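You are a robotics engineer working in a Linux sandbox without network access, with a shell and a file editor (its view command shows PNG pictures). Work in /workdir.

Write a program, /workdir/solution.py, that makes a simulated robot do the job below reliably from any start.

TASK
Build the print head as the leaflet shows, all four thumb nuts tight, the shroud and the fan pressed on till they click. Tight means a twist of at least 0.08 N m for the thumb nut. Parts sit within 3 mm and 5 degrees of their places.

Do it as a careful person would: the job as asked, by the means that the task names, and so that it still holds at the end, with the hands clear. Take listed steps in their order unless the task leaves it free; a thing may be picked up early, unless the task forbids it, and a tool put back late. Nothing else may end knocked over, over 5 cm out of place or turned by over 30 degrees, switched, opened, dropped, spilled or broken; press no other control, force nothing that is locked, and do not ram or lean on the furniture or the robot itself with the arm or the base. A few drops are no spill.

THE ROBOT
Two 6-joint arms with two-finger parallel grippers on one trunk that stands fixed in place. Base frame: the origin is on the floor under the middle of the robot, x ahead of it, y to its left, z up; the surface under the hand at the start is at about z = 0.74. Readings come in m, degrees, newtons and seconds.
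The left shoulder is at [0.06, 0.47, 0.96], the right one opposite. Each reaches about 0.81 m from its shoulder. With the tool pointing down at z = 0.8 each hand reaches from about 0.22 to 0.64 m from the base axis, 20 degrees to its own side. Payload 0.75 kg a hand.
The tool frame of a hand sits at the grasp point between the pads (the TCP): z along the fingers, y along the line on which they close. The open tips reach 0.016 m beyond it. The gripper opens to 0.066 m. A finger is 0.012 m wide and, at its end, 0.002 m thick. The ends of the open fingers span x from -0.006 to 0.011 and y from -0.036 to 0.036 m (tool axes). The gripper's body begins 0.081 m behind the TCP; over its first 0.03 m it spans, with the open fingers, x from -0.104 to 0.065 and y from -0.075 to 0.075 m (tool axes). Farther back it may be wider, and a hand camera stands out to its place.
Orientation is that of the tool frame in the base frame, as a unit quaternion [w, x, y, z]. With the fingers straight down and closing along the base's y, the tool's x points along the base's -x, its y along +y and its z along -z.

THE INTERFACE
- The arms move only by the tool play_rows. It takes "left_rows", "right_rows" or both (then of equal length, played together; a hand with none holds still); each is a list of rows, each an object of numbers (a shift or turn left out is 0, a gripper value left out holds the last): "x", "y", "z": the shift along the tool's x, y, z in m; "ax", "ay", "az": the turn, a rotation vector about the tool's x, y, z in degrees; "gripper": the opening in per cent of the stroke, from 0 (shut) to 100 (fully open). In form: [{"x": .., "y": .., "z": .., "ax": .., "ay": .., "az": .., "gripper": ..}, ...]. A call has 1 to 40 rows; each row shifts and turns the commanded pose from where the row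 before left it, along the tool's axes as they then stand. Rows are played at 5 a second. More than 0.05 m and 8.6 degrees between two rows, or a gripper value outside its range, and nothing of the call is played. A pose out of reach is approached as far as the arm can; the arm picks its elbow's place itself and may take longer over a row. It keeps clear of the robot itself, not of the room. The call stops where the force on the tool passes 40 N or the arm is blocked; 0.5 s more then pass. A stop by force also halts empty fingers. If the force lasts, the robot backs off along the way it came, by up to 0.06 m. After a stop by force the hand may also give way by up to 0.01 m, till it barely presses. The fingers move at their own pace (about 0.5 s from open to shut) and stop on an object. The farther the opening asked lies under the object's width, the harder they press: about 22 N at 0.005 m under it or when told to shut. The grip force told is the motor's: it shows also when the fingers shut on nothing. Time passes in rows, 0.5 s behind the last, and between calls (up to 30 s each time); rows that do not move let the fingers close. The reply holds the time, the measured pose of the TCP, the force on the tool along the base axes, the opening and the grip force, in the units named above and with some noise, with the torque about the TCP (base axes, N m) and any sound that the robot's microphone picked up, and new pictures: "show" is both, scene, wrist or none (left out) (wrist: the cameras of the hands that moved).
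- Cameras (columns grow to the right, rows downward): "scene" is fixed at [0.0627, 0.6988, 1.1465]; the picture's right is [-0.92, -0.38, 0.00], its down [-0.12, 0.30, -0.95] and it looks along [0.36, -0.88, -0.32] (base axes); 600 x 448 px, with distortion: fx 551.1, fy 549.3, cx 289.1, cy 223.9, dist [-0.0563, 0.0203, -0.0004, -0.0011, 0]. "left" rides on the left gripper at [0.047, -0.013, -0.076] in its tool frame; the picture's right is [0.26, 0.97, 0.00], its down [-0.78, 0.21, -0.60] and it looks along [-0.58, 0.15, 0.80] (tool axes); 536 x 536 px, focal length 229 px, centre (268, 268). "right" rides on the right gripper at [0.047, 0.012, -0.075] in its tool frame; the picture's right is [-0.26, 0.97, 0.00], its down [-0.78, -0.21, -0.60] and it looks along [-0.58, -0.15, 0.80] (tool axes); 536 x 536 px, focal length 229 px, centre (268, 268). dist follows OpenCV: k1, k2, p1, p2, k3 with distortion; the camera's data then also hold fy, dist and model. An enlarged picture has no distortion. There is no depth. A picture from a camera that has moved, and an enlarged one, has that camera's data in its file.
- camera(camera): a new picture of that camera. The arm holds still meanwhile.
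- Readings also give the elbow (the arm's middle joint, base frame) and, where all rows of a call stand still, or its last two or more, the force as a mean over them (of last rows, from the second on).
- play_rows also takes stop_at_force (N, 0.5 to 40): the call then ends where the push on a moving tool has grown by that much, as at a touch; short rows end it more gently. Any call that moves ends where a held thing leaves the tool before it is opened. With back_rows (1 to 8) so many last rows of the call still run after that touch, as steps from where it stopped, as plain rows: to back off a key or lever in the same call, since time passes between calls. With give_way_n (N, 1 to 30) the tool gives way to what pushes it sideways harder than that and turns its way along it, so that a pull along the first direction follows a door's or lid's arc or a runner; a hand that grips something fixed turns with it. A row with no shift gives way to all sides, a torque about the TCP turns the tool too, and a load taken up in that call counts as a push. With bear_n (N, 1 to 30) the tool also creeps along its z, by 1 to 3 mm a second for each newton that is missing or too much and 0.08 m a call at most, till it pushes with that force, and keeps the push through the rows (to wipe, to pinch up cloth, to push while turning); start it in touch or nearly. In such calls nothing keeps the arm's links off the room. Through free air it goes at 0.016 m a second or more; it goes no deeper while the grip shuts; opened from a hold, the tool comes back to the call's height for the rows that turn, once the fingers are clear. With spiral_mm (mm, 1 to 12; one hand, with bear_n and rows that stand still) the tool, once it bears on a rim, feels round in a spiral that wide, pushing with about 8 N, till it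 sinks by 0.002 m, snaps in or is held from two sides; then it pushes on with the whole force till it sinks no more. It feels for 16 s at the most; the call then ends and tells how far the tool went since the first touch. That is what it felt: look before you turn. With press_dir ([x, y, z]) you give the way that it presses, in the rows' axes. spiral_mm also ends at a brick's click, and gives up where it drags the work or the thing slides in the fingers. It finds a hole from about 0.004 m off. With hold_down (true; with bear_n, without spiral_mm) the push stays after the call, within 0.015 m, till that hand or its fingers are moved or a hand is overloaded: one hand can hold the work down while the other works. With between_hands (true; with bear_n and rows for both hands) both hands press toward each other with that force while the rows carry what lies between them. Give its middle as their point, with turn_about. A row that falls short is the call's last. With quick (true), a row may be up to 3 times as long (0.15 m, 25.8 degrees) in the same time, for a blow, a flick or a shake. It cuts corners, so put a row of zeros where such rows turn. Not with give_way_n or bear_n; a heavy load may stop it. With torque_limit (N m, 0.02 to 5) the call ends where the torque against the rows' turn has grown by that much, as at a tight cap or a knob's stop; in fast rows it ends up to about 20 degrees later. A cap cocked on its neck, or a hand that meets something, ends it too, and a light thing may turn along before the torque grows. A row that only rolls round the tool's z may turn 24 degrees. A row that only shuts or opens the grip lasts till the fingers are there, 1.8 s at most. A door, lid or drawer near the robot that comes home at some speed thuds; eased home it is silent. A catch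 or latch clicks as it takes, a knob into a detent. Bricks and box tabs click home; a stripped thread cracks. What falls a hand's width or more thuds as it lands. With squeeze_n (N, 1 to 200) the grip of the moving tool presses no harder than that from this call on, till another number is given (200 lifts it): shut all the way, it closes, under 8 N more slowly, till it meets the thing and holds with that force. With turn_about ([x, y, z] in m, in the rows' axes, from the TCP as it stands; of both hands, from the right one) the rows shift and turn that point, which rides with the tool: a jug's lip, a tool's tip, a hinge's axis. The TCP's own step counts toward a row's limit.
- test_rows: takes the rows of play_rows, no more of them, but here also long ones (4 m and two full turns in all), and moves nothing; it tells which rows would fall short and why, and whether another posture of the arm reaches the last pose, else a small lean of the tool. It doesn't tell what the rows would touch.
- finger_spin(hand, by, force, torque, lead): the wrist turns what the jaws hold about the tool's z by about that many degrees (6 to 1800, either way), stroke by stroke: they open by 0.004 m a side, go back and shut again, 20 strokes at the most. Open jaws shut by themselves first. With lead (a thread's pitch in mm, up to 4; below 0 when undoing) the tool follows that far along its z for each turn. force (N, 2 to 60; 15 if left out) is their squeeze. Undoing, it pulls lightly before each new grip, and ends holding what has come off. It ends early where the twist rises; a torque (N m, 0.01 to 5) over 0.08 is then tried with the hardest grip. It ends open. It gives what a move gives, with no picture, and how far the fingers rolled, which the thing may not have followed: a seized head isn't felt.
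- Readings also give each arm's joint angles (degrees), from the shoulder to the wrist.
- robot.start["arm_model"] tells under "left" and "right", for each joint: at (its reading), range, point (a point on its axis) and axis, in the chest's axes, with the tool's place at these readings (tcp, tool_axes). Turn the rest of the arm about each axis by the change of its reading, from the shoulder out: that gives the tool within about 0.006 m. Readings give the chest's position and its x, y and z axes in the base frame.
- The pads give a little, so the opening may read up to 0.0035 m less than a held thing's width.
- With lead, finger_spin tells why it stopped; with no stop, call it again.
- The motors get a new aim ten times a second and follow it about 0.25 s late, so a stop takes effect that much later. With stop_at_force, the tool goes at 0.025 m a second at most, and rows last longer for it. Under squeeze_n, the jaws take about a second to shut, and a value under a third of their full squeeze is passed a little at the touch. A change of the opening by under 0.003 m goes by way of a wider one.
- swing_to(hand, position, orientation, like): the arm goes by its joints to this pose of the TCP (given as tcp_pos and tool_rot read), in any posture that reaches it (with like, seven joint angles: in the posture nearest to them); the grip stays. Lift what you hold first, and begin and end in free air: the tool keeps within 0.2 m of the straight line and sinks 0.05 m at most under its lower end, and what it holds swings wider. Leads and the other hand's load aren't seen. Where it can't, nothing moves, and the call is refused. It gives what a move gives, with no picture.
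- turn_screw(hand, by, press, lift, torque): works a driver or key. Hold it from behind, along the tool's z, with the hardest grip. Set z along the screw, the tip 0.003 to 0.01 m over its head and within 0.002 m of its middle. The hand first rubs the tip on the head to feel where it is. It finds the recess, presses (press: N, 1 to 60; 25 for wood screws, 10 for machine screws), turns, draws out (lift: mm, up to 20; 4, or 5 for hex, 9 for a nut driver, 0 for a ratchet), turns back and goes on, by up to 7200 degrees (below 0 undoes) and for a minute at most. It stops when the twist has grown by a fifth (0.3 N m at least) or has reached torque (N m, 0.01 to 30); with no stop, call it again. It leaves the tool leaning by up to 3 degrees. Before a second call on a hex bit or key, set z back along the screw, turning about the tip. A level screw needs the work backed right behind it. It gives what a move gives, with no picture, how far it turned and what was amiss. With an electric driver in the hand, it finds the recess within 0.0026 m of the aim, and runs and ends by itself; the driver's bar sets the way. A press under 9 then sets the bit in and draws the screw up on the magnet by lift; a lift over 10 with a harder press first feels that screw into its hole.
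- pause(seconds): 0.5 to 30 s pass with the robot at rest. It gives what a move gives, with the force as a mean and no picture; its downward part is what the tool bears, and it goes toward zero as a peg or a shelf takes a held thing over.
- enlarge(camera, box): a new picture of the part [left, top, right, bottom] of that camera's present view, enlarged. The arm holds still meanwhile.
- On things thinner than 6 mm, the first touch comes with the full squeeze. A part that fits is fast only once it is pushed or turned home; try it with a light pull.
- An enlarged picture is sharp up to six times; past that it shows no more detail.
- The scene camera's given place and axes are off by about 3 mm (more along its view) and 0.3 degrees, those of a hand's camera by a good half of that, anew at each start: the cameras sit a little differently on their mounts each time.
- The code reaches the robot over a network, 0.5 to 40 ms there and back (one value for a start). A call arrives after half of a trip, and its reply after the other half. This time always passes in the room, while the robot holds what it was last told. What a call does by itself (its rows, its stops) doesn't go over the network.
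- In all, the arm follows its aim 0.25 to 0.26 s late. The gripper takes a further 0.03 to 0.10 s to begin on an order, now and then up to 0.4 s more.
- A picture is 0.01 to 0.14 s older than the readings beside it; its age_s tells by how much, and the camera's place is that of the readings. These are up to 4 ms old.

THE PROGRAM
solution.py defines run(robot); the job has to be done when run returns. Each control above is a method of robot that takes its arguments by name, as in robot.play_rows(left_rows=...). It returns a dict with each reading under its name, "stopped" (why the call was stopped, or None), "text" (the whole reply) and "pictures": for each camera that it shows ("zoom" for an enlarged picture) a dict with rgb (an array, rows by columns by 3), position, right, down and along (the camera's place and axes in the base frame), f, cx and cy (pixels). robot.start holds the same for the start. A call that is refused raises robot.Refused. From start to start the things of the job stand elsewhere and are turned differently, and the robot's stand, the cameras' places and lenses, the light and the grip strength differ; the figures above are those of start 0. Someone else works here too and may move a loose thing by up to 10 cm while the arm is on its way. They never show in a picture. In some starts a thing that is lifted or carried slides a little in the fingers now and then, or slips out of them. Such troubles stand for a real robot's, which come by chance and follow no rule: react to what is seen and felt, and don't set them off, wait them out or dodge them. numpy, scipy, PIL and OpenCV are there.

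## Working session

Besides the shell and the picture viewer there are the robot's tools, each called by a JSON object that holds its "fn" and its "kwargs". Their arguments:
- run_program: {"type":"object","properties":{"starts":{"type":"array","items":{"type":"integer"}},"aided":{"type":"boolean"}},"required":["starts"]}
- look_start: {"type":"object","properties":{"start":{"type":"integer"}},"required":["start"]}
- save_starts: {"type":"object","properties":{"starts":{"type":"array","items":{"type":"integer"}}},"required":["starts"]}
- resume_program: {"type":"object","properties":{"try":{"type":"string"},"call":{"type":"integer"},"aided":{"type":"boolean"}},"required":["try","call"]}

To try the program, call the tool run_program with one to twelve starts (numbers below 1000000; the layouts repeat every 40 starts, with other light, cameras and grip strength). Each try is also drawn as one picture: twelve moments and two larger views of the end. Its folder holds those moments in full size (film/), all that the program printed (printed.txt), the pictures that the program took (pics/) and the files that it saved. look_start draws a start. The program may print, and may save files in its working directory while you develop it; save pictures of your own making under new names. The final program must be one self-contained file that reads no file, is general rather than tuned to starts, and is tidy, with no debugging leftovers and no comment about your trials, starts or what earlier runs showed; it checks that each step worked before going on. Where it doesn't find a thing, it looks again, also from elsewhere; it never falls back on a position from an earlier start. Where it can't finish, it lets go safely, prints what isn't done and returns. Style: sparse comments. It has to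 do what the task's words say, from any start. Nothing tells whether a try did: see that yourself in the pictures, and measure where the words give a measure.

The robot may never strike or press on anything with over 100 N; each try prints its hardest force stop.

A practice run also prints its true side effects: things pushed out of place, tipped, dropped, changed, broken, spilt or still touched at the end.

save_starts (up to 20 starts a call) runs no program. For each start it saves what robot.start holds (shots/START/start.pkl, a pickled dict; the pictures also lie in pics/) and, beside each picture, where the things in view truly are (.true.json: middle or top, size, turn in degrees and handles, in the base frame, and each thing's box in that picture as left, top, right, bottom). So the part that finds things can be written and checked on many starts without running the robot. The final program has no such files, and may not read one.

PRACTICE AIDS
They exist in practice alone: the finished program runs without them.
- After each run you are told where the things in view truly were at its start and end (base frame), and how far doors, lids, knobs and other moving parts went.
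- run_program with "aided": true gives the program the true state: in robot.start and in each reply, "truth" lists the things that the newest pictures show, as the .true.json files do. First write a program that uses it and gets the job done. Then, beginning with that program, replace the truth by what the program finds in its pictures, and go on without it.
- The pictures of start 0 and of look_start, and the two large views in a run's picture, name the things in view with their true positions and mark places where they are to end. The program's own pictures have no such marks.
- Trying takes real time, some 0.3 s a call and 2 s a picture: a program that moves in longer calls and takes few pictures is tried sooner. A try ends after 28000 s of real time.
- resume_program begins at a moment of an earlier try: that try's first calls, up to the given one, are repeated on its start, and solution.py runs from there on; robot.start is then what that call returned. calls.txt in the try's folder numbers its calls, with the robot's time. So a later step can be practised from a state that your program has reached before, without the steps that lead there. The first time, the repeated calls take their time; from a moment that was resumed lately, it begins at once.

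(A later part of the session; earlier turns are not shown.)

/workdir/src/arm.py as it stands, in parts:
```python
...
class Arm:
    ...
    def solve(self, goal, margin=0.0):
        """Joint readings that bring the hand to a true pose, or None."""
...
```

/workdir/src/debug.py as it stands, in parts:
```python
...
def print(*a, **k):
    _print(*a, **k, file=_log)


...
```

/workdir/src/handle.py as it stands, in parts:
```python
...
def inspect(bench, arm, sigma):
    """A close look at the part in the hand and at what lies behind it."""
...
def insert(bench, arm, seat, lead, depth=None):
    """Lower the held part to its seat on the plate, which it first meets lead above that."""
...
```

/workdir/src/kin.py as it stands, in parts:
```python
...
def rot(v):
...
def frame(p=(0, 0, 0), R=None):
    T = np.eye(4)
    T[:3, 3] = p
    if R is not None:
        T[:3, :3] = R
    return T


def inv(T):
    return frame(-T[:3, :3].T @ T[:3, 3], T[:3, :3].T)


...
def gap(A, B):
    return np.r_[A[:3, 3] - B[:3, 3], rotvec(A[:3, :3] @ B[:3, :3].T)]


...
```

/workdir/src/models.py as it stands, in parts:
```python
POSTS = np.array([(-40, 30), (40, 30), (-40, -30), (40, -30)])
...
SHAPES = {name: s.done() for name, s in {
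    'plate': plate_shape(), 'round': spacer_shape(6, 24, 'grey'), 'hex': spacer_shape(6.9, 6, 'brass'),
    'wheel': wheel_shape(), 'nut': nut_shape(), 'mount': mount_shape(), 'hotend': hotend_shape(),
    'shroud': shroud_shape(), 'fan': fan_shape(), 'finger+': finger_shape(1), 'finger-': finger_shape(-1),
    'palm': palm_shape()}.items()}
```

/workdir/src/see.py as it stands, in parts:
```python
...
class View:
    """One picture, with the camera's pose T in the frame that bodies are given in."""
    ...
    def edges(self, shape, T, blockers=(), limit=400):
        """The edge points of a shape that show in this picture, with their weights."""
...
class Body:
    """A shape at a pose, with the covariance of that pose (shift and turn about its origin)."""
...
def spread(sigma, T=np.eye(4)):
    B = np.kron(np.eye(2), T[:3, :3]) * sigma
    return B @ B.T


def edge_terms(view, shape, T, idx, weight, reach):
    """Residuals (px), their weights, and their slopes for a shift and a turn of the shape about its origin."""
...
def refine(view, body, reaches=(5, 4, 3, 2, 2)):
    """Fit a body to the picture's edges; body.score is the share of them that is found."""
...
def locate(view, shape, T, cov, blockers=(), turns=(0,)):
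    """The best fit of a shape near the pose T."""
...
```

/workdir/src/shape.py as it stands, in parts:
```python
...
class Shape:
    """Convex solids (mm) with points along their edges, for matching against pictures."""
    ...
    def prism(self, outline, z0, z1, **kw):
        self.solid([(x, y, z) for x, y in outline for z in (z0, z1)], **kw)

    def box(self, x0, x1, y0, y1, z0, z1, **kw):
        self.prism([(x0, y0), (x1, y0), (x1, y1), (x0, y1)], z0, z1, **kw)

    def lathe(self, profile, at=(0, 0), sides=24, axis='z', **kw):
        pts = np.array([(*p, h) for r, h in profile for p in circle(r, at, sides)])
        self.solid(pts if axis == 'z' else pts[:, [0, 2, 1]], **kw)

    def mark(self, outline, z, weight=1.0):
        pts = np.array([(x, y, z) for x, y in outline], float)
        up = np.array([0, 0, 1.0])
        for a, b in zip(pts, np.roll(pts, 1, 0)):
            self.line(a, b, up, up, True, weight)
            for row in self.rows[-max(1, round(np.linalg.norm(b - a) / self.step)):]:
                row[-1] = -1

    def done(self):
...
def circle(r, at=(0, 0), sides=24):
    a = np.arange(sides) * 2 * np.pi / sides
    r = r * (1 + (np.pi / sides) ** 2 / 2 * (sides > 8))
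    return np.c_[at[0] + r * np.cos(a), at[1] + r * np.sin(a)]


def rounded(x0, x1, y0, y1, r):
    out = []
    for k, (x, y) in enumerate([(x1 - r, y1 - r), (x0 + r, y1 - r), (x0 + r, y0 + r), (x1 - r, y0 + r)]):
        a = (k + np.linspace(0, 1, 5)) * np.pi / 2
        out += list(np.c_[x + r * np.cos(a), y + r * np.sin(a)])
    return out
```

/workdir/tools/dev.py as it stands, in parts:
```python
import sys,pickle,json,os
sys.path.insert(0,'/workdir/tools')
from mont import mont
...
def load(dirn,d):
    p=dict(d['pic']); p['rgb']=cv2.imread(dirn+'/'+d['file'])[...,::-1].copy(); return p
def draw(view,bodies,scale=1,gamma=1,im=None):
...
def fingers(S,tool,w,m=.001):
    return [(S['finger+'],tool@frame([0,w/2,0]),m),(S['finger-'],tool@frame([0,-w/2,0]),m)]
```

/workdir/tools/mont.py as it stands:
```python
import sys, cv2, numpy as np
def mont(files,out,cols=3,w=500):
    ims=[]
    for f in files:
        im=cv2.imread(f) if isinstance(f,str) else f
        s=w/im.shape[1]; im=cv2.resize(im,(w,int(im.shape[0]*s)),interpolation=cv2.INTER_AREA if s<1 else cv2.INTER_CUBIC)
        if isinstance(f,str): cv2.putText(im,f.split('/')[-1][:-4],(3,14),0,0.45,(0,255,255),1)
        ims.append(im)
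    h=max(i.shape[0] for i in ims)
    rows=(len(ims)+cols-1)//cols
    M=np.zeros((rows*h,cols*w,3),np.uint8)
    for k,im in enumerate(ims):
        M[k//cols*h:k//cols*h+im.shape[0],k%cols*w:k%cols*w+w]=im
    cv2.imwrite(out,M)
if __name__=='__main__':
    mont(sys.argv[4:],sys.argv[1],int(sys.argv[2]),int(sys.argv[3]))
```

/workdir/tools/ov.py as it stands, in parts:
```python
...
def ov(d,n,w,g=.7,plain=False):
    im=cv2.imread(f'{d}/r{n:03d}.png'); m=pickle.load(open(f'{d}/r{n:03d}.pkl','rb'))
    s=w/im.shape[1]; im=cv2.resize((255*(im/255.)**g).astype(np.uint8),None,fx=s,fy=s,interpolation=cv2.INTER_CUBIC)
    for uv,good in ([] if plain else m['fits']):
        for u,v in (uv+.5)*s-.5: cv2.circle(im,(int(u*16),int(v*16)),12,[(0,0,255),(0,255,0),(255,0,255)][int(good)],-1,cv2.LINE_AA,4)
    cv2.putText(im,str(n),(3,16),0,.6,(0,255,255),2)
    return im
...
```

View /workdir/view/ov.png

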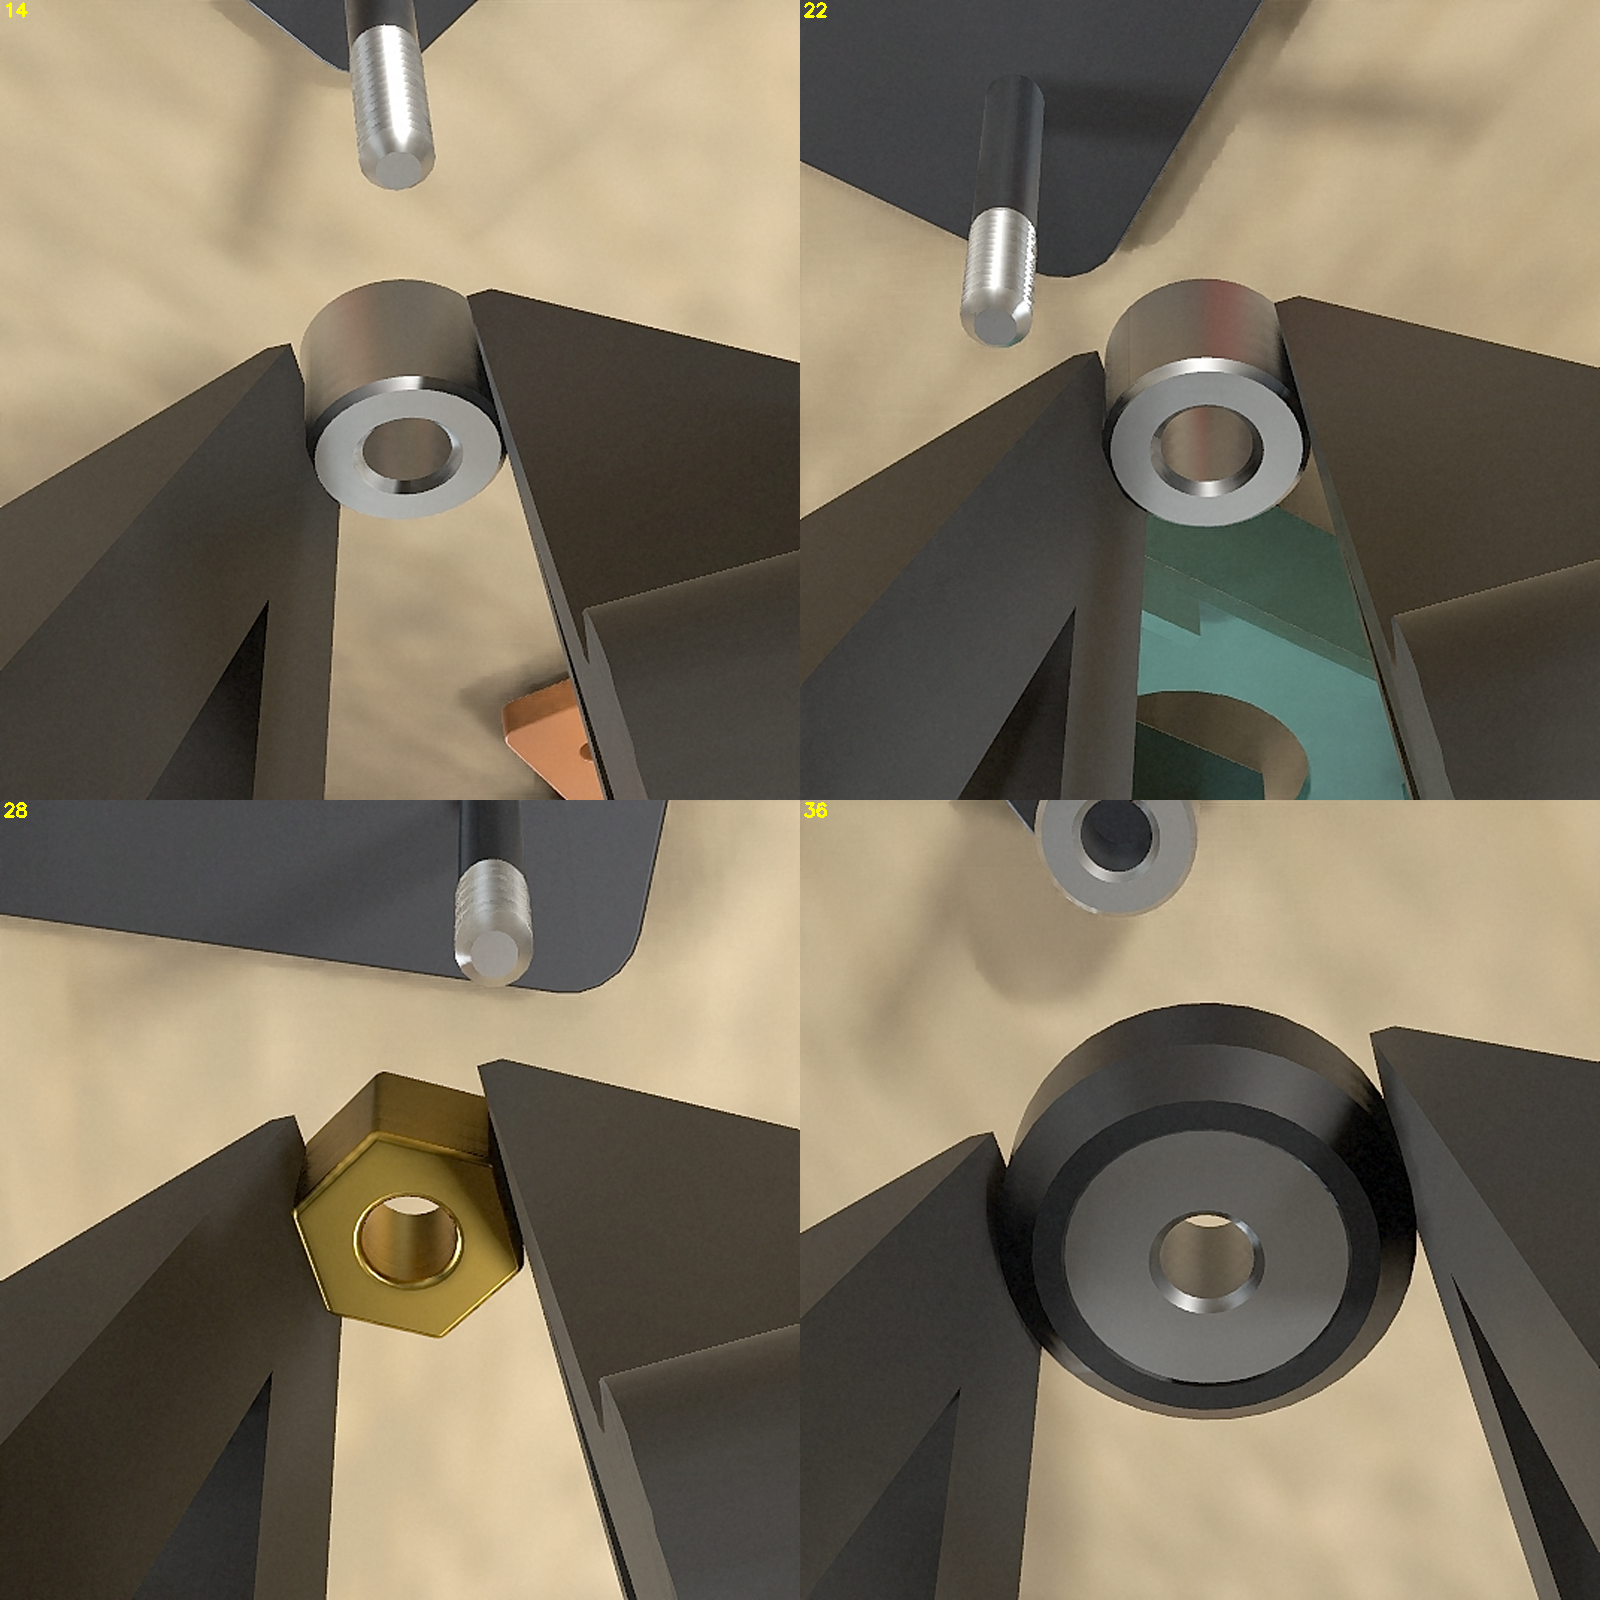

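```bash
cd /workdir; cat > tools/par.py <<'E'
import sys; sys.path.insert(0,'/workdir/tools')
from dev import *
import glob
def rview(d,n):
    m=pickle.load(open(f'{d}/r{n:03d}.pkl','rb'))
    v=View(dict(rgb=cv2.imread(f'{d}/r{n:03d}.png')[...,::-1].copy(),f=m['f'],cx=m['c'][0]+.5,cy=m['c'][1]+.5),m['T'],m['wood'])
    return v,m
def fitpar(make,p0,items,free,sig=(.003,.003,.003,.03,.03,.03),rounds=4,reach=(4,3,2,2)):
    """items: [view,T,blockers]"""
    p=dict(p0)
    for rd in range(rounds):
        s=make(**p).done(); A=np.eye(len(free))*1.0; b=np.zeros(len(free)); sc=[]
        alts=[]
        for k in free:
            for d in (.01,-.01):
                t=make(**{**p,k:p[k]+d}).done()
                if len(t.pts)==len(s.pts) and np.abs(t.pts-s.pts).max()<1e-4: alts.append((t.pts-s.pts)/d); break
            else:
                from scipy.spatial import cKDTree
                i=cKDTree(np.c_[t.pts,t.dirs**2*.001]).query(np.c_[s.pts,s.dirs**2*.001])[1]; dd=(t.pts[i]-s.pts)/d; dd[np.linalg.norm(dd,axis=1)>.003]=0; alts.append(dd)
        for it in items:
            v,T,bl=it[:3]; sg=it[3] if len(it)>3 else sig
            body=refine(v,Body(s,T,spread(sg,T),bl),reach); it[1]=body.T; sc.append(body.score)
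            if body.score<.35: continue
            idx,w=v.edges(s,body.T,bl); r,w,J=edge_terms(v,s,body.T,idx,w,2+v.f/900)
            w=w/(1+r**2)**2
            Jp=np.array([(J[:,:3]*(a[idx]@body.T[:3,:3].T)).sum(1) for a in alts]).T
            Ixx=J.T@(J*w[:,None])+np.linalg.inv(spread(sg,T)); Ixp=J.T@(Jp*w[:,None])
            A+=Jp.T@(Jp*w[:,None])-Ixp.T@np.linalg.solve(Ixx,Ixp); b+=Jp.T@(w*r)-Ixp.T@np.linalg.solve(Ixx,J.T@(w*r))
        d=np.linalg.solve(A,b)
        for k,x in zip(free,d): p[k]+=np.clip(x,-1,1)
        print('score %.3f'%np.mean(sc),{k:round(float(p[k]),2) for k in free},'sd',np.sqrt(np.diag(np.linalg.inv(A))))
    return p
E
cat > tools/par_plate.py <<'E'
import sys; sys.path.insert(0,'/workdir/tools')
from par import *
def make(z0=3,top=41,cone=1.5,r=1.4,rx=16,ry0=34.5,ry1=43,rz=14.7,px=40,py=30,hx=54,hy=44,cr=5.8,rp=2.5):
    s=Shape(2.5)
    s.prism(rounded(-hx,hx,-hy,hy,cr),z0,6,inner=.3)
    s.box(-rx,rx,ry0,ry1,6,rz)
    for at in POSTS/[40,30]*[px,py]: s.lathe([(rp,6),(rp,top-cone),(r,top)],at,12,inner=0); s.mark(circle(r,at,8),top,.5)
    return s
items=[]
d='/workdir/runs/008_start0'
for n in (2,3,4,5,6,7,8,10,11,13,14,15):
    v,m=rview(d,n); t=[t for t in m['truth'] if t['name']=='carriage plate']
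    c,y=((.445,-.043),-86) if n<9 else ((.428,-.099),-86)
    T=frame([*c,.74-.002],rot([0,0,np.radians(y)])); H=v.T@inv(m['eye'])
    bl=fingers(SHAPES,H,m['width'])
    b=locate(v,make().done(),T,spread([.003]*3+[.02]*3),bl); print(n,round(b.score,2),gap(b.T,T)*1000)
    items.append([v,b.T,bl])
import inspect
p0={k:x.default for k,x in inspect.signature(make).parameters.items()}
p=fitpar(make,p0,items,['z0','top','rx','ry0','ry1','rz','px','py','hy','cr','rp'],rounds=6)
s=make(**p).done()
mont([draw(v,[Body(s,T,np.eye(6),bl)],2,.6)[100:900,100:900] for v,T,bl in [items[i] for i in (3,4,5,9)]],'view/a.png',2,800)
E
python3 tools/par_plate.py
```

```text
2 0.67 [  0.26  -0.62   0.1  -12.94   8.62  -8.72]
3 0.76 [ 0.18 -1.12 -0.69 -5.02  6.12 -6.33]
4 0.78 [ 0.35  0.29 -1.17 -2.19 10.32 -4.13]
5 0.74 [-0.41 -0.03  0.9  -4.71 14.3  -5.44]
6 0.77 [-0.15  0.33  0.41  1.96 11.3  -1.26]
7 0.81 [-0.2   0.18  0.25 -3.31  9.07 -4.02]
8 0.8 [-0.18 -0.04  0.32 -7.43 12.11 -7.69]
10 0.84 [ 0.06 -0.49  0.49 -6.05  7.68  4.38]
11 0.66 [-0.1  -0.26  0.29 -8.94 -0.84 -5.4 ]
13 0.82 [ 0.01  0.1  -0.23  3.79  6.92  6.18]
14 0.85 [ 0.17  0.51 -0.55  2.57  8.78  4.91]
15 0.78 [-0.06  0.15 -0.6   2.23  7.59  5.36]
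score 0.779 {'z0': 4.0, 'top': 41.13, 'rx': 15.93, 'ry0': 34.44, 'ry1': 42.92, 'rz': 14.69, 'px': 39.96, 'py': 30.0, 'hy': 44.02, 'cr': 5.84, 'rp': 2.45} sd [0.39 0.19 0.07 0.11 0.13 0.2  0.08 0.08 0.07 0.26 0.03]
score 0.785 {'z0': 4.69, 'top': 41.23, 'rx': 15.9, 'ry0': 34.35, 'ry1': 42.83, 'rz': 14.83, 'px': 39.94, 'py': 29.99, 'hy': 44.05, 'cr': 5.88, 'rp': 2.43} sd [0.35 0.19 0.07 0.11 0.13 0.2  0.08 0.07 0.07 0.26 0.03]
score 0.784 {'z0': 5.05, 'top': 41.3, 'rx': 15.89, 'ry0': 34.32, 'ry1': 42.8, 'rz': 14.9, 'px': 39.92, 'py': 29.97, 'hy': 44.06, 'cr': 5.91, 'rp': 2.41} sd [0.33 0.19 0.07 0.11 0.13 0.2  0.08 0.07 0.07 0.26 0.02]
score 0.779 {'z0': 5.2, 'top': 41.32, 'rx': 15.89, 'ry0': 34.31, 'ry1': 42.79, 'rz': 14.92, 'px': 39.93, 'py': 29.97, 'hy': 44.07, 'cr': 5.92, 'rp': 2.4} sd [0.32 0.18 0.07 0.11 0.12 0.19 0.08 0.07 0.07 0.26 0.02]
score 0.781 {'z0': 5.28, 'top': 41.33, 'rx': 15.89, 'ry0': 34.3, 'ry1': 42.8, 'rz': 14.92, 'px': 39.93, 'py': 29.98, 'hy': 44.08, 'cr': 5.92, 'rp': 2.39} sd [0.32 0.18 0.07 0.1  0.12 0.19 0.08 0.07 0.07 0.26 0.02]
score 0.783 {'z0': 5.31, 'top': 41.33, 'rx': 15.9, 'ry0': 34.3, 'ry1': 42.8, 'rz': 14.91, 'px': 39.93, 'py': 29.98, 'hy': 44.09, 'cr': 5.93, 'rp': 2.38} sd [0.32 0.18 0.07 0.1  0.12 0.19 0.08 0.07 0.07 0.26 0.02]
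```

View /workdir/view/a.png

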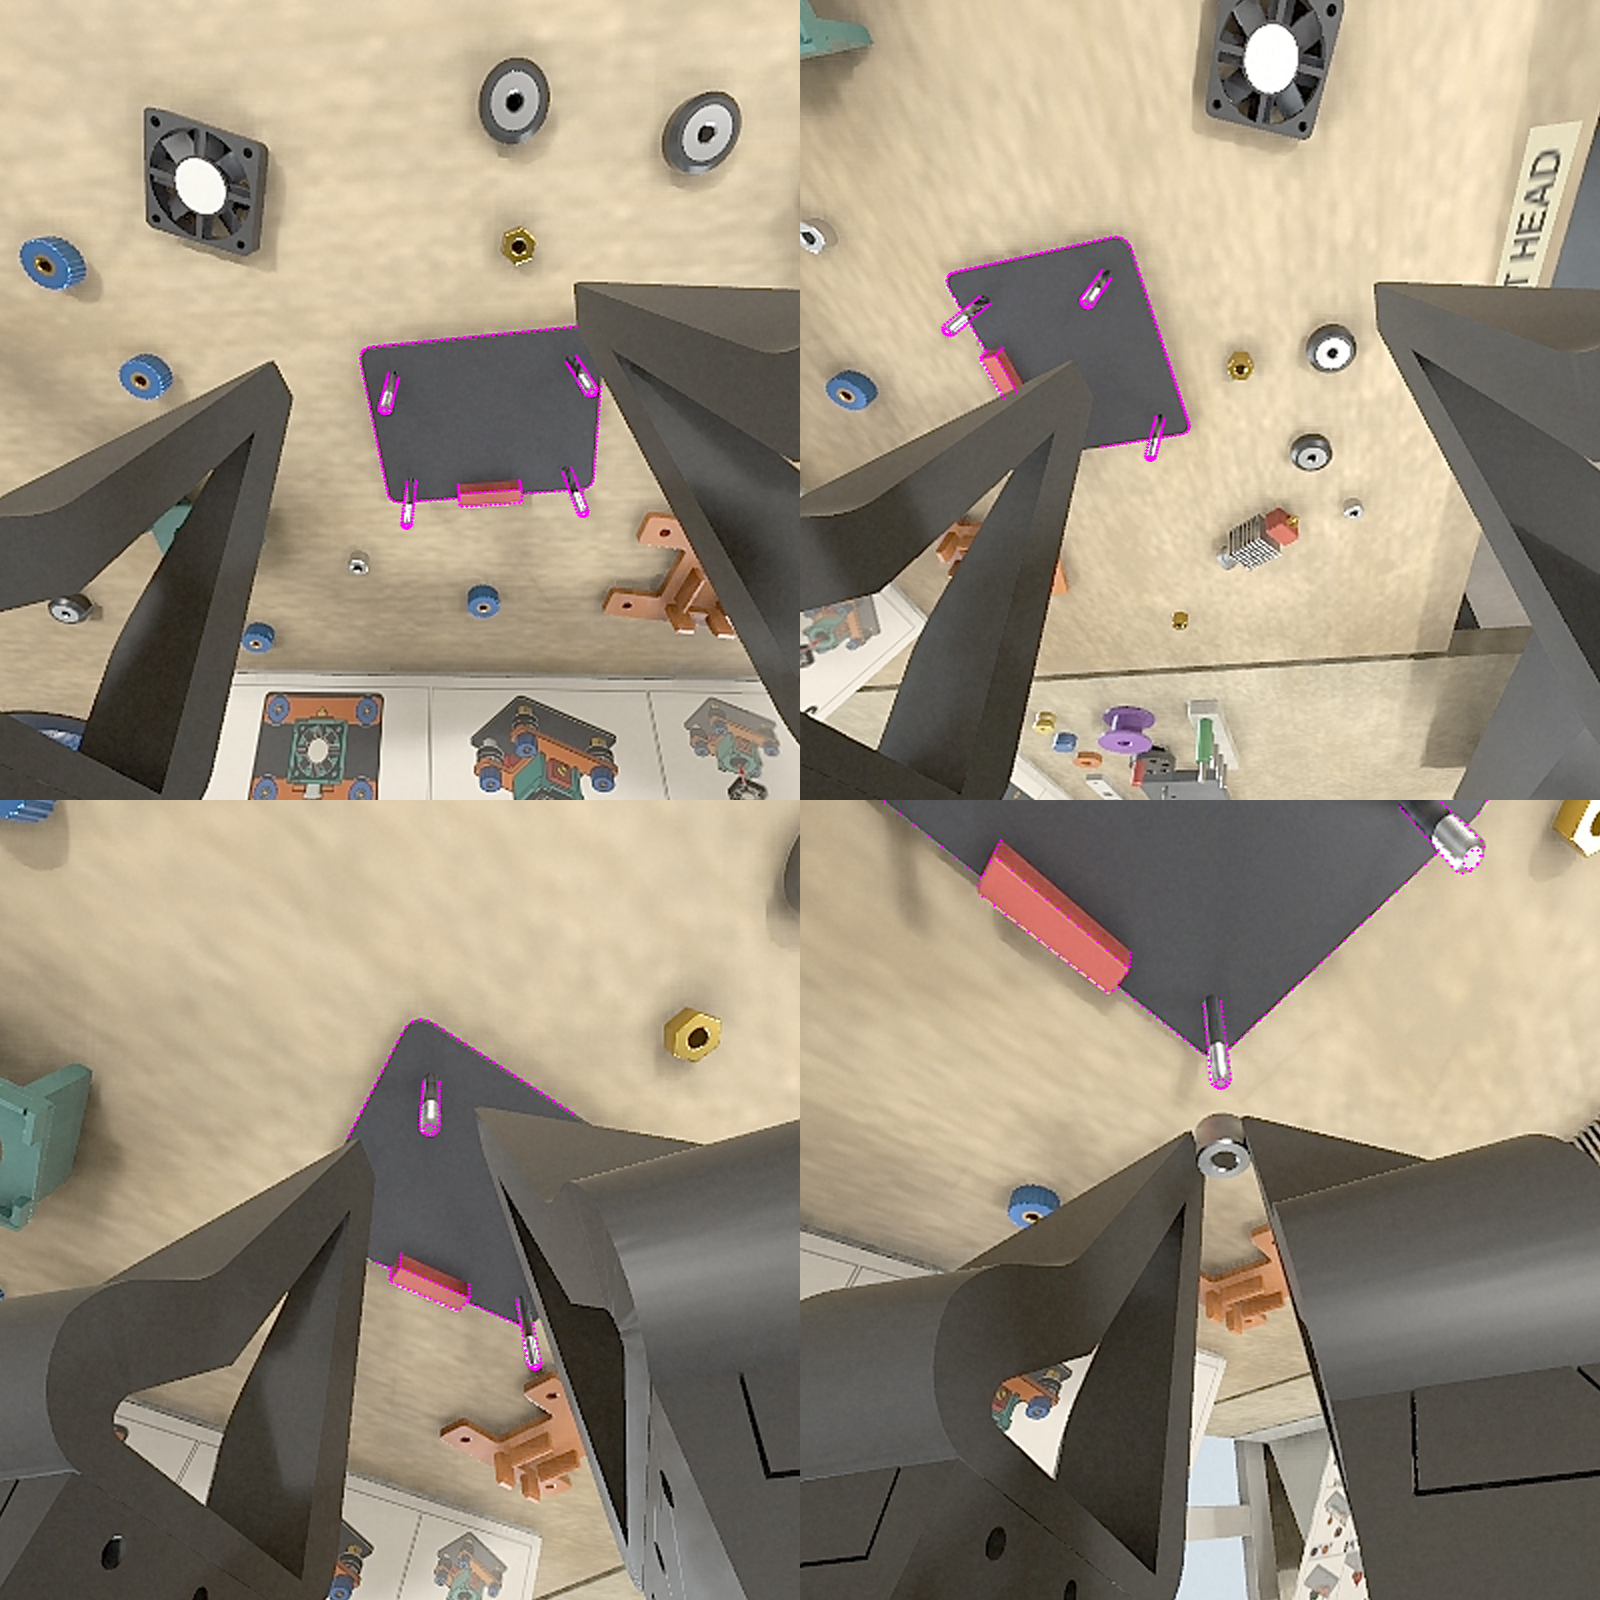

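```bash
cd /workdir && ls && ls src tools runs && wc -l src/*.py && cat src/kin.py src/shape.py src/models.py
```

```text
cal0.pkl
cal12.pkl
cal5.pkl
exp1.py
exp2.py
exp3.py
fit1.pkl
o1.txt
pics
runs
shots
solution.py
src
start0
tools
view
runs:
002_start0
003_start0
004_start0
005_start0
005_start12
005_start5
006_start0
007_start0
008_start0
009_start0
009_start5
010_start0
011_start0
012_start0
012_start5

src:
arm.py
bench.py
debug.py
handle.py
kin.py
models.py
plan.py
see.py
shape.py
t1.py
t2.py
t3.py

tools:
an1.py
an2.py
an3.py
an4.py
an5.py
build.py
dev.py
fake.py
fit1.py
fit2.py
fit3.py
fit4.py
meas.py
mont.py
ov.py
par.py
par_plate.py
rect.py
  262 src/arm.py
  126 src/bench.py
  104 src/debug.py
   89 src/handle.py
  116 src/kin.py
  120 src/models.py
   79 src/plan.py
  182 src/see.py
  122 src/shape.py
   80 src/t1.py
   34 src/t2.py
   19 src/t3.py
 1333 total
import numpy as np
from scipy.spatial.transform import Rotation


def rot(v):
    v = np.asarray(v, float)
    a = np.sqrt(v @ v)
    if a < 1e-12:
        return np.eye(3)
    x, y, z = v / a
    K = np.array([[0, -z, y], [z, 0, -x], [-y, x, 0]])
    return np.eye(3) + np.sin(a) * K + (1 - np.cos(a)) * K @ K


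def rotvec(R):
    return Rotation.from_matrix(R).as_rotvec()


def frame(p=(0, 0, 0), R=None):
    T = np.eye(4)
    T[:3, 3] = p
    if R is not None:
        T[:3, :3] = R
    return T


def inv(T):
    return frame(-T[:3, :3].T @ T[:3, 3], T[:3, :3].T)


def apply(T, pts):
    return np.asarray(pts, float) @ T[:3, :3].T + T[:3, 3]


def gap(A, B):
    return np.r_[A[:3, 3] - B[:3, 3], rotvec(A[:3, :3] @ B[:3, :3].T)]


class Chain:
    def __init__(self, start, side):
        m = start['arm_model'][side]
        self.used = [0, 1, 3, 4, 5, 6]
        chest = np.array(start['chest position'])
        self.q0 = np.radians(m['at'])[self.used]
        self.limits = np.radians(m['range'])[self.used]
        self.points = np.array(m['point'])[self.used] + chest
        self.axes = np.array(m['axis'])[self.used]
        self.axes /= np.linalg.norm(self.axes, axis=1)[:, None]
        self.home = frame(m['tcp'] + chest, Rotation.from_matrix(np.array(m['tool_axes']).T).as_matrix())
        S, E, W = self.points[[1, 2, 4]]
        self.upper, self.fore, self.hand = (np.linalg.norm(v) for v in (E - S, W - E, self.home[:3, 3] - W))
        self.stretch = self.upper + self.fore

    def links(self, q):
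        T, points, axes = np.eye(4), [], []
        for p, a, d in zip(self.points, self.axes, q - self.q0):
            points.append(apply(T, p))
            axes.append(T[:3, :3] @ a)
            R = rot(a * d)
            T = T @ frame(p - R @ p, R)
        return T @ self.home, np.array(points), np.array(axes)

    def fk(self, q):
        return self.links(q)[0]

    def jacobian(self, q):
        T, points, axes = self.links(q)
        return T, np.vstack([np.cross(axes, T[:3, 3] - points).T, axes.T])

    def ik(self, goal, q):
        q = q.copy()
        for _ in range(40):
            T, J = self.jacobian(q)
            e = gap(goal, T)
            if np.abs(e).max() < 1e-6:
                break
            step = np.linalg.solve(J.T @ J + 1e-6 * np.eye(6), J.T @ e)
            q += step * min(1, 0.3 / np.abs(step).max())
        return q

    def closed_ik(self, goal, margin):
        """The elbow-up posture with an unrolled forearm; None where the wrist is out of reach."""
        S, W, upper, fore = self.points[1], self.points[4], self.upper, self.fore
        to = goal[:3, 3] - goal[:3, 2] * self.hand - S
        if not 0.2 < np.linalg.norm(to) < self.stretch - 0.004 - margin:
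            return None

        def angles(v):
            d = np.linalg.norm(v)
            lift = np.arcsin(v[2] / d) + np.arccos((upper ** 2 + d * d - fore ** 2) / (2 * upper * d))
            return np.array([np.arctan2(v[1], v[0]) * self.axes[0, 2], -lift, -np.arccos((upper ** 2 + fore ** 2 - d * d) / (2 * upper * fore))])

        q = self.q0.copy()
        q[:3] += angles(to) - angles(W - S)
        q[3] = 0
        T, _, axes = self.links(q)
        for j, k in ((4, 2), (5, 0)):
            a, b = (v - axes[j] * (v @ axes[j]) for v in (T[:3, k], goal[:3, k]))
            q[j] += np.arctan2(axes[j] @ np.cross(a, b), a @ b)
            T, _, axes = self.links(q)
        q = self.ik(goal, q)
        return q if np.abs(gap(goal, self.fk(q))).max() < 1e-4 else None

    def read(self, reply, side):
        """Joint angles from a reply, sharpened by the finer reading of the TCP."""
        coarse = np.radians(reply[side + '_joint angles'])[self.used]
        T, J = self.jacobian(coarse)
        w = np.r_[[1 / 1e-4] * 3, [1 / 1e-3] * 3, [1 / 7e-4] * 6]
        b = np.r_[gap(read_pose(reply, side), T), np.zeros(6)]
        return coarse + np.linalg.lstsq(np.vstack([J, np.eye(6)]) * w[:, None], b * w, rcond=None)[0]


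def read_pose(reply, side):
    w, x, y, z = reply[side + '_tool_rot']
    return frame(reply[side + '_tcp_pos'], Rotation.from_quat([x, y, z, w]).as_matrix())

import cv2
from scipy.spatial import ConvexHull


class Shape:
    """Convex solids (mm) with points along their edges, for matching against pictures."""

    def __init__(self, step=1.5):
        self.step, self.solids, self.rows, self.colours = step, [], [], []

    def line(self, a, b, n1, n2, sharp=True, weight=1.0):
        length = np.linalg.norm(b - a)
        count = max(1, round(length / self.step))
        for t in (np.arange(count) + 0.5) / count:
            self.rows.append(np.r_[a + t * (b - a), (b - a) / length, n1, n2, sharp, weight, len(self.solids)])

    def solid(self, corners, weight=1.0, inner=1.0):
        corners = np.array(corners, float)
        hull = ConvexHull(corners)
        planes, face = np.unique(hull.equations.round(4) + 0.0, axis=0, return_inverse=True)
        face = face.ravel()
        for i, others in enumerate(hull.neighbors if weight else []):
            for k, j in enumerate(others):
                n1, n2 = planes[face[i], :3], planes[face[j], :3]
                if i < j and n1 @ n2 < 0.9995:
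                    a, b = corners[np.delete(hull.simplices[i], k)]
                    self.line(a, b, n1, n2, inner * (n1 @ n2 < 0.85), weight)
        centre = corners.mean(0)
        self.solids.append((planes, centre, np.linalg.norm(corners - centre, axis=1).max(), corners[hull.vertices]))

    def prism(self, outline, z0, z1, **kw):
        self.solid([(x, y, z) for x, y in outline for z in (z0, z1)], **kw)

    def box(self, x0, x1, y0, y1, z0, z1, **kw):
        self.prism([(x0, y0), (x1, y0), (x1, y1), (x0, y1)], z0, z1, **kw)

    def lathe(self, profile, at=(0, 0), sides=24, axis='z', **kw):
        pts = np.array([(*p, h) for r, h in profile for p in circle(r, at, sides)])
        self.solid(pts if axis == 'z' else pts[:, [0, 2, 1]], **kw)

    def mark(self, outline, z, weight=1.0):
        pts = np.array([(x, y, z) for x, y in outline], float)
        up = np.array([0, 0, 1.0])
        for a, b in zip(pts, np.roll(pts, 1, 0)):
            self.line(a, b, up, up, True, weight)
            for row in self.rows[-max(1, round(np.linalg.norm(b - a) / self.step)):]:
                row[-1] = -1

    def done(self):
        rows = np.array(self.rows)
        for k, (planes, *_) in enumerate(self.solids):
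            depth = (rows[:, :3] @ planes[:, :3].T + planes[:, 3]).max(1)
            rows = rows[(depth > 0.05) | (rows[:, -1] == k) | (rows[:, -1] < 0)]
        self.pts, self.dirs, self.n1, self.n2 = rows[:, :3] / 1000, rows[:, 3:6], rows[:, 6:9], rows[:, 9:12]
        self.sharp, self.weight = rows[:, 12], rows[:, 13]
        self.solids = [(p * [1, 1, 1, 0.001], c / 1000, r / 1000, v / 1000) for p, c, r, v in self.solids]
        return self.measured()

    @staticmethod
    def joined(pieces):
        s = Shape()
        s.pts = np.vstack([apply(T, p.pts) for p, T in pieces])
        s.dirs, s.n1, s.n2 = (np.vstack([getattr(p, k) @ T[:3, :3].T for p, T in pieces]) for k in ('dirs', 'n1', 'n2'))
        s.sharp, s.weight = (np.concatenate([getattr(p, k) for p, _ in pieces]) for k in ('sharp', 'weight'))
        s.solids = [(planes @ inv(T), apply(T, c), r, apply(T, v)) for p, T in pieces for planes, c, r, v in p.solids]
        s.colours = [(name, apply(T, np.array(at) / 1000) * 1000) for p, T in pieces for name, at in p.colours]
        return s.measured()

    def measured(self):
        self.corners = np.vstack([s[3] for s in self.solids])
        self.centre = (self.corners.min(0) + self.corners.max(0)) / 2
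        self.radius = np.linalg.norm(self.corners - self.centre, axis=1).max()
        return self

    def hides(self, eye, pts, margin=0.0):
        """Which of the points lie behind this shape, seen from the eye (both in its frame)."""
        hidden = np.zeros(len(pts), bool)
        rays = pts - eye
        length = np.linalg.norm(rays, axis=1)
        rays = rays / length[:, None]
        for planes, centre, radius, _ in self.solids:
            c = centre - eye
            near = np.flatnonzero(~hidden & (c @ c - (rays @ c) ** 2 < (radius + abs(margin)) ** 2))
            if len(near):
                slope = rays[near] @ planes[:, :3].T
                with np.errstate(divide='ignore', invalid='ignore'):
                    t = (margin - planes[:, 3] - planes[:, :3] @ eye) / slope
                enter = np.where(slope < 0, t, 0).max(1)
                leave = np.where(slope > 0, t, np.inf).min(1)
                hidden[near] = enter < np.minimum(leave, length[near] - max(2 * margin, 0))
        return hidden

    def distance(self, pts, within=0.02):
        """A lower bound of the distance from the nearest of the points to this shape."""
        least = within
        for planes, centre, radius, _ in self.solids:
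            near = pts[((pts - centre) ** 2).sum(1) < (radius + within) ** 2]
            if len(near):
                least = min(least, (near @ planes[:, :3].T + planes[:, 3]).max(1).min())
        return least


def clearance(a, Ta, b, Tb, within=0.02):
    M = inv(Ta) @ Tb
    if np.linalg.norm(apply(M, b.centre) - a.centre) > a.radius + b.radius + within:
        return within
    return min(a.distance(apply(M, b.pts), within), b.distance(apply(inv(M), a.pts), within))


def circle(r, at=(0, 0), sides=24):
    a = np.arange(sides) * 2 * np.pi / sides
    r = r * (1 + (np.pi / sides) ** 2 / 2 * (sides > 8))
    return np.c_[at[0] + r * np.cos(a), at[1] + r * np.sin(a)]


def rounded(x0, x1, y0, y1, r):
    out = []
    for k, (x, y) in enumerate([(x1 - r, y1 - r), (x0 + r, y1 - r), (x0 + r, y0 + r), (x1 - r, y0 + r)]):
        a = (k + np.linspace(0, 1, 5)) * np.pi / 2
        out += list(np.c_[x + r * np.cos(a), y + r * np.sin(a)])
    return out


POSTS = np.array([(-40, 30), (40, 30), (-40, -30), (40, -30)])
POST_TOP = 0.0383


def plate_shape():
    s = Shape(2.5)
    s.prism(rounded(-54, 54, -44, 44, 5.8), 0, 3, inner=0.3)
    s.box(-16, 16, 34.5, 43, 3, 11.7)
    for at in POSTS:
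        s.lathe([(2.5, 3), (2.5, 36.8), (1.2, POST_TOP * 1000)], at, 12, inner=0)
    s.colours = [('dark', [(x, y, 3) for x in (-45, -20, 0, 20, 45) for y in (-35, -12, 12)]),
                 ('red', [(x, 39, 11.7) for x in (-10, 0, 10)])]
    return s


def spacer_shape(radius, sides, colour):
    s = Shape(1.5)
    s.lathe([(radius, 0), (radius, 9)], sides=sides)
    s.mark(circle(2.8), 9, 0.7)
    s.colours = [(colour, [(*p, 9) for p in circle(4.5, sides=8)])]
    return s


def wheel_shape():
    s = Shape(2)
    s.lathe([(9.9, 0), (12, 2.2), (12, 7.8), (9.9, 10)], inner=0)
    s.mark(circle(8), 10)
    s.mark(circle(3.1), 10, 0.4)
    s.colours = [('dark', [(*p, 9.5) for p in circle(10.2, sides=8)]), ('grey', [(*p, 10) for p in circle(5.6, sides=8)])]
    return s


def nut_shape():
    s = Shape(2)
    s.lathe([(9.7, 0), (9.7, 10)], weight=0.6)
    s.mark(circle(4.3), 10, 1.5)
    s.colours = [('blue', [(*p, 10) for p in circle(7, sides=8)])]
    return s


def mount_shape():
    s = Shape(2.5)
    s.prism(rounded(-52, 52, 20, 40, 3), 0, 4, inner=0.4)
    s.prism(rounded(-52, 52, -40, -20, 3), 0, 4, inner=0.4)
    s.box(-23, 23, -22, 22, 0, 4, inner=0.4)
    for at in POSTS:
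        s.mark(circle(2.9, at, 16), 4)
    rail = [(11.3, 4), (14.7, 4), (11.3, 12.8), (14.7, 12.8), (12.3, 14.5), (13.7, 14.5)]
    for k in (-1, 1):
        s.solid([(k * x, y, z) for y in (-8, 19) for x, z in rail], weight=0.3, inner=0.5)
        s.solid([(k * x, y, z) for z, d in ((4, 0), (23, 0), (25.4, 1.2))
                 for x in (6.2 + d, 16.8) for y in (24 + d, 29 - d)], weight=0.3)
    s.box(-6.2, 6.2, 24, 29, 4, 9, weight=0)
    s.colours = [('orange', [(x, y, 4) for x in (-48, -28, 0, 28, 48) for y in (-34, -25, 35)] + [(19, 0, 4), (-19, 0, 4)])]
    return s


def hotend_shape():
    s = Shape(2)
    s.box(-11, 11, -10.8, 15, 0, 22, inner=0.3, weight=0.6)
    s.solid([(x * (10 - 0.8 * (i != 0)), -20.75 + y * (6.25 - 0.8 * (i != 1)), 11 + z * (7.5 - 0.8 * (i != 2)))
             for x in (-1, 1) for y in (-1, 1) for z in (-1, 1) for i in range(3)], inner=0)
    for r0, r1, y0, y1, weight, inner in [(0.5, 2.6, -34, -31.2, 0.5, 0), (3.8, 3.8, -31.2, -27, 0.5, 0), (8, 8, 15, 20.2, 0.5, 0.3),
                                          (6, 6, 20.2, 26.2, 0.5, 0), (8, 8, 26.2, 30, 0.7, 0.3), (3.2, 3.2, 30, 34, 1, 0)]:
        s.lathe([(r0, y0), (r1, y1)], (0, 11), 16, 'y', weight=weight, inner=inner)
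    s.colours = [('red', [(x, y, 18.5) for x in (-6, 0, 6) for y in (-23, -19)]),
                 ('grey', [(x, y, 22) for x in (-6, 0, 6) for y in (-6, 2, 10)])]
    return s


def shroud_shape():
    s = Shape(2.5)
    s.box(-23, 23, -23, 23, 23, 26, inner=0.5)
    s.mark(circle(14, sides=32), 26)
    for k in (-1, 1):
        s.box(k * 15, k * 20, -23, 23, 0, 23, inner=0.4)
        for j in (-1, 1):
            s.box(k * 20.6, k * 23, j * 12.3, j * 23, 26, 31, inner=0.3)
            s.box(k * 12.3, k * 23, j * 20.6, j * 23, 26, 31, inner=0.3)
    s.colours = [('teal', [(*p, 26) for p in circle(18, sides=12)])]
    return s


def fan_shape():
    s = Shape(2.5)
    s.prism(rounded(-20, 20, -20, 20, 3), 0, 10, inner=0.4)
    s.mark(circle(9, sides=32), 10)
    s.mark(circle(18.4, sides=32), 10, 0.3)
    for k in (-1, 1):
        for j in (-1, 1):
            s.mark(circle(1.6, (16 * k, 16 * j), 10), 10, 0.3)
    s.colours = [('dark', [(*p, 10) for p in circle(16, sides=12)]), ('light', [(*p, 10) for p in circle(5, sides=6)])]
    return s


def finger_shape(k):
    s = Shape(2)
    tip = [(x, y, 16) for x in (-1.3, 8.5) for y in (0.2, 2.3)]
    root = [(21.4, 4.8, -40), (-19.7, 4.8, -40), (21.1, 22, -40), (-18, 22, -40)]
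    s.solid([(x, k * y, z) for x, y, z in tip + root], inner=0)
    bow = [(21, -40), (29, -47), (31.5, -54), (30, -61), (24, -68), (21, -95), (-26, -95), (-26, -57), (-19, -40)]
    s.solid([(x, k * y, z) for x, z in bow for y in (4.5 - (z + 40) * 0.08, 25)], weight=0)
    return s


def palm_shape():
    s = Shape(8)
    s.box(-30, 30, -75, 75, -200, -81)
    s.box(25, 65, -28, 28, -111, -66)
    s.box(-112, -25, -28, 28, -165, -81)
    return s


SHAPES = {name: s.done() for name, s in {
    'plate': plate_shape(), 'round': spacer_shape(6, 24, 'grey'), 'hex': spacer_shape(6.9, 6, 'brass'),
    'wheel': wheel_shape(), 'nut': nut_shape(), 'mount': mount_shape(), 'hotend': hotend_shape(),
    'shroud': shroud_shape(), 'fan': fan_shape(), 'finger+': finger_shape(1), 'finger-': finger_shape(-1),
    'palm': palm_shape()}.items()}
```

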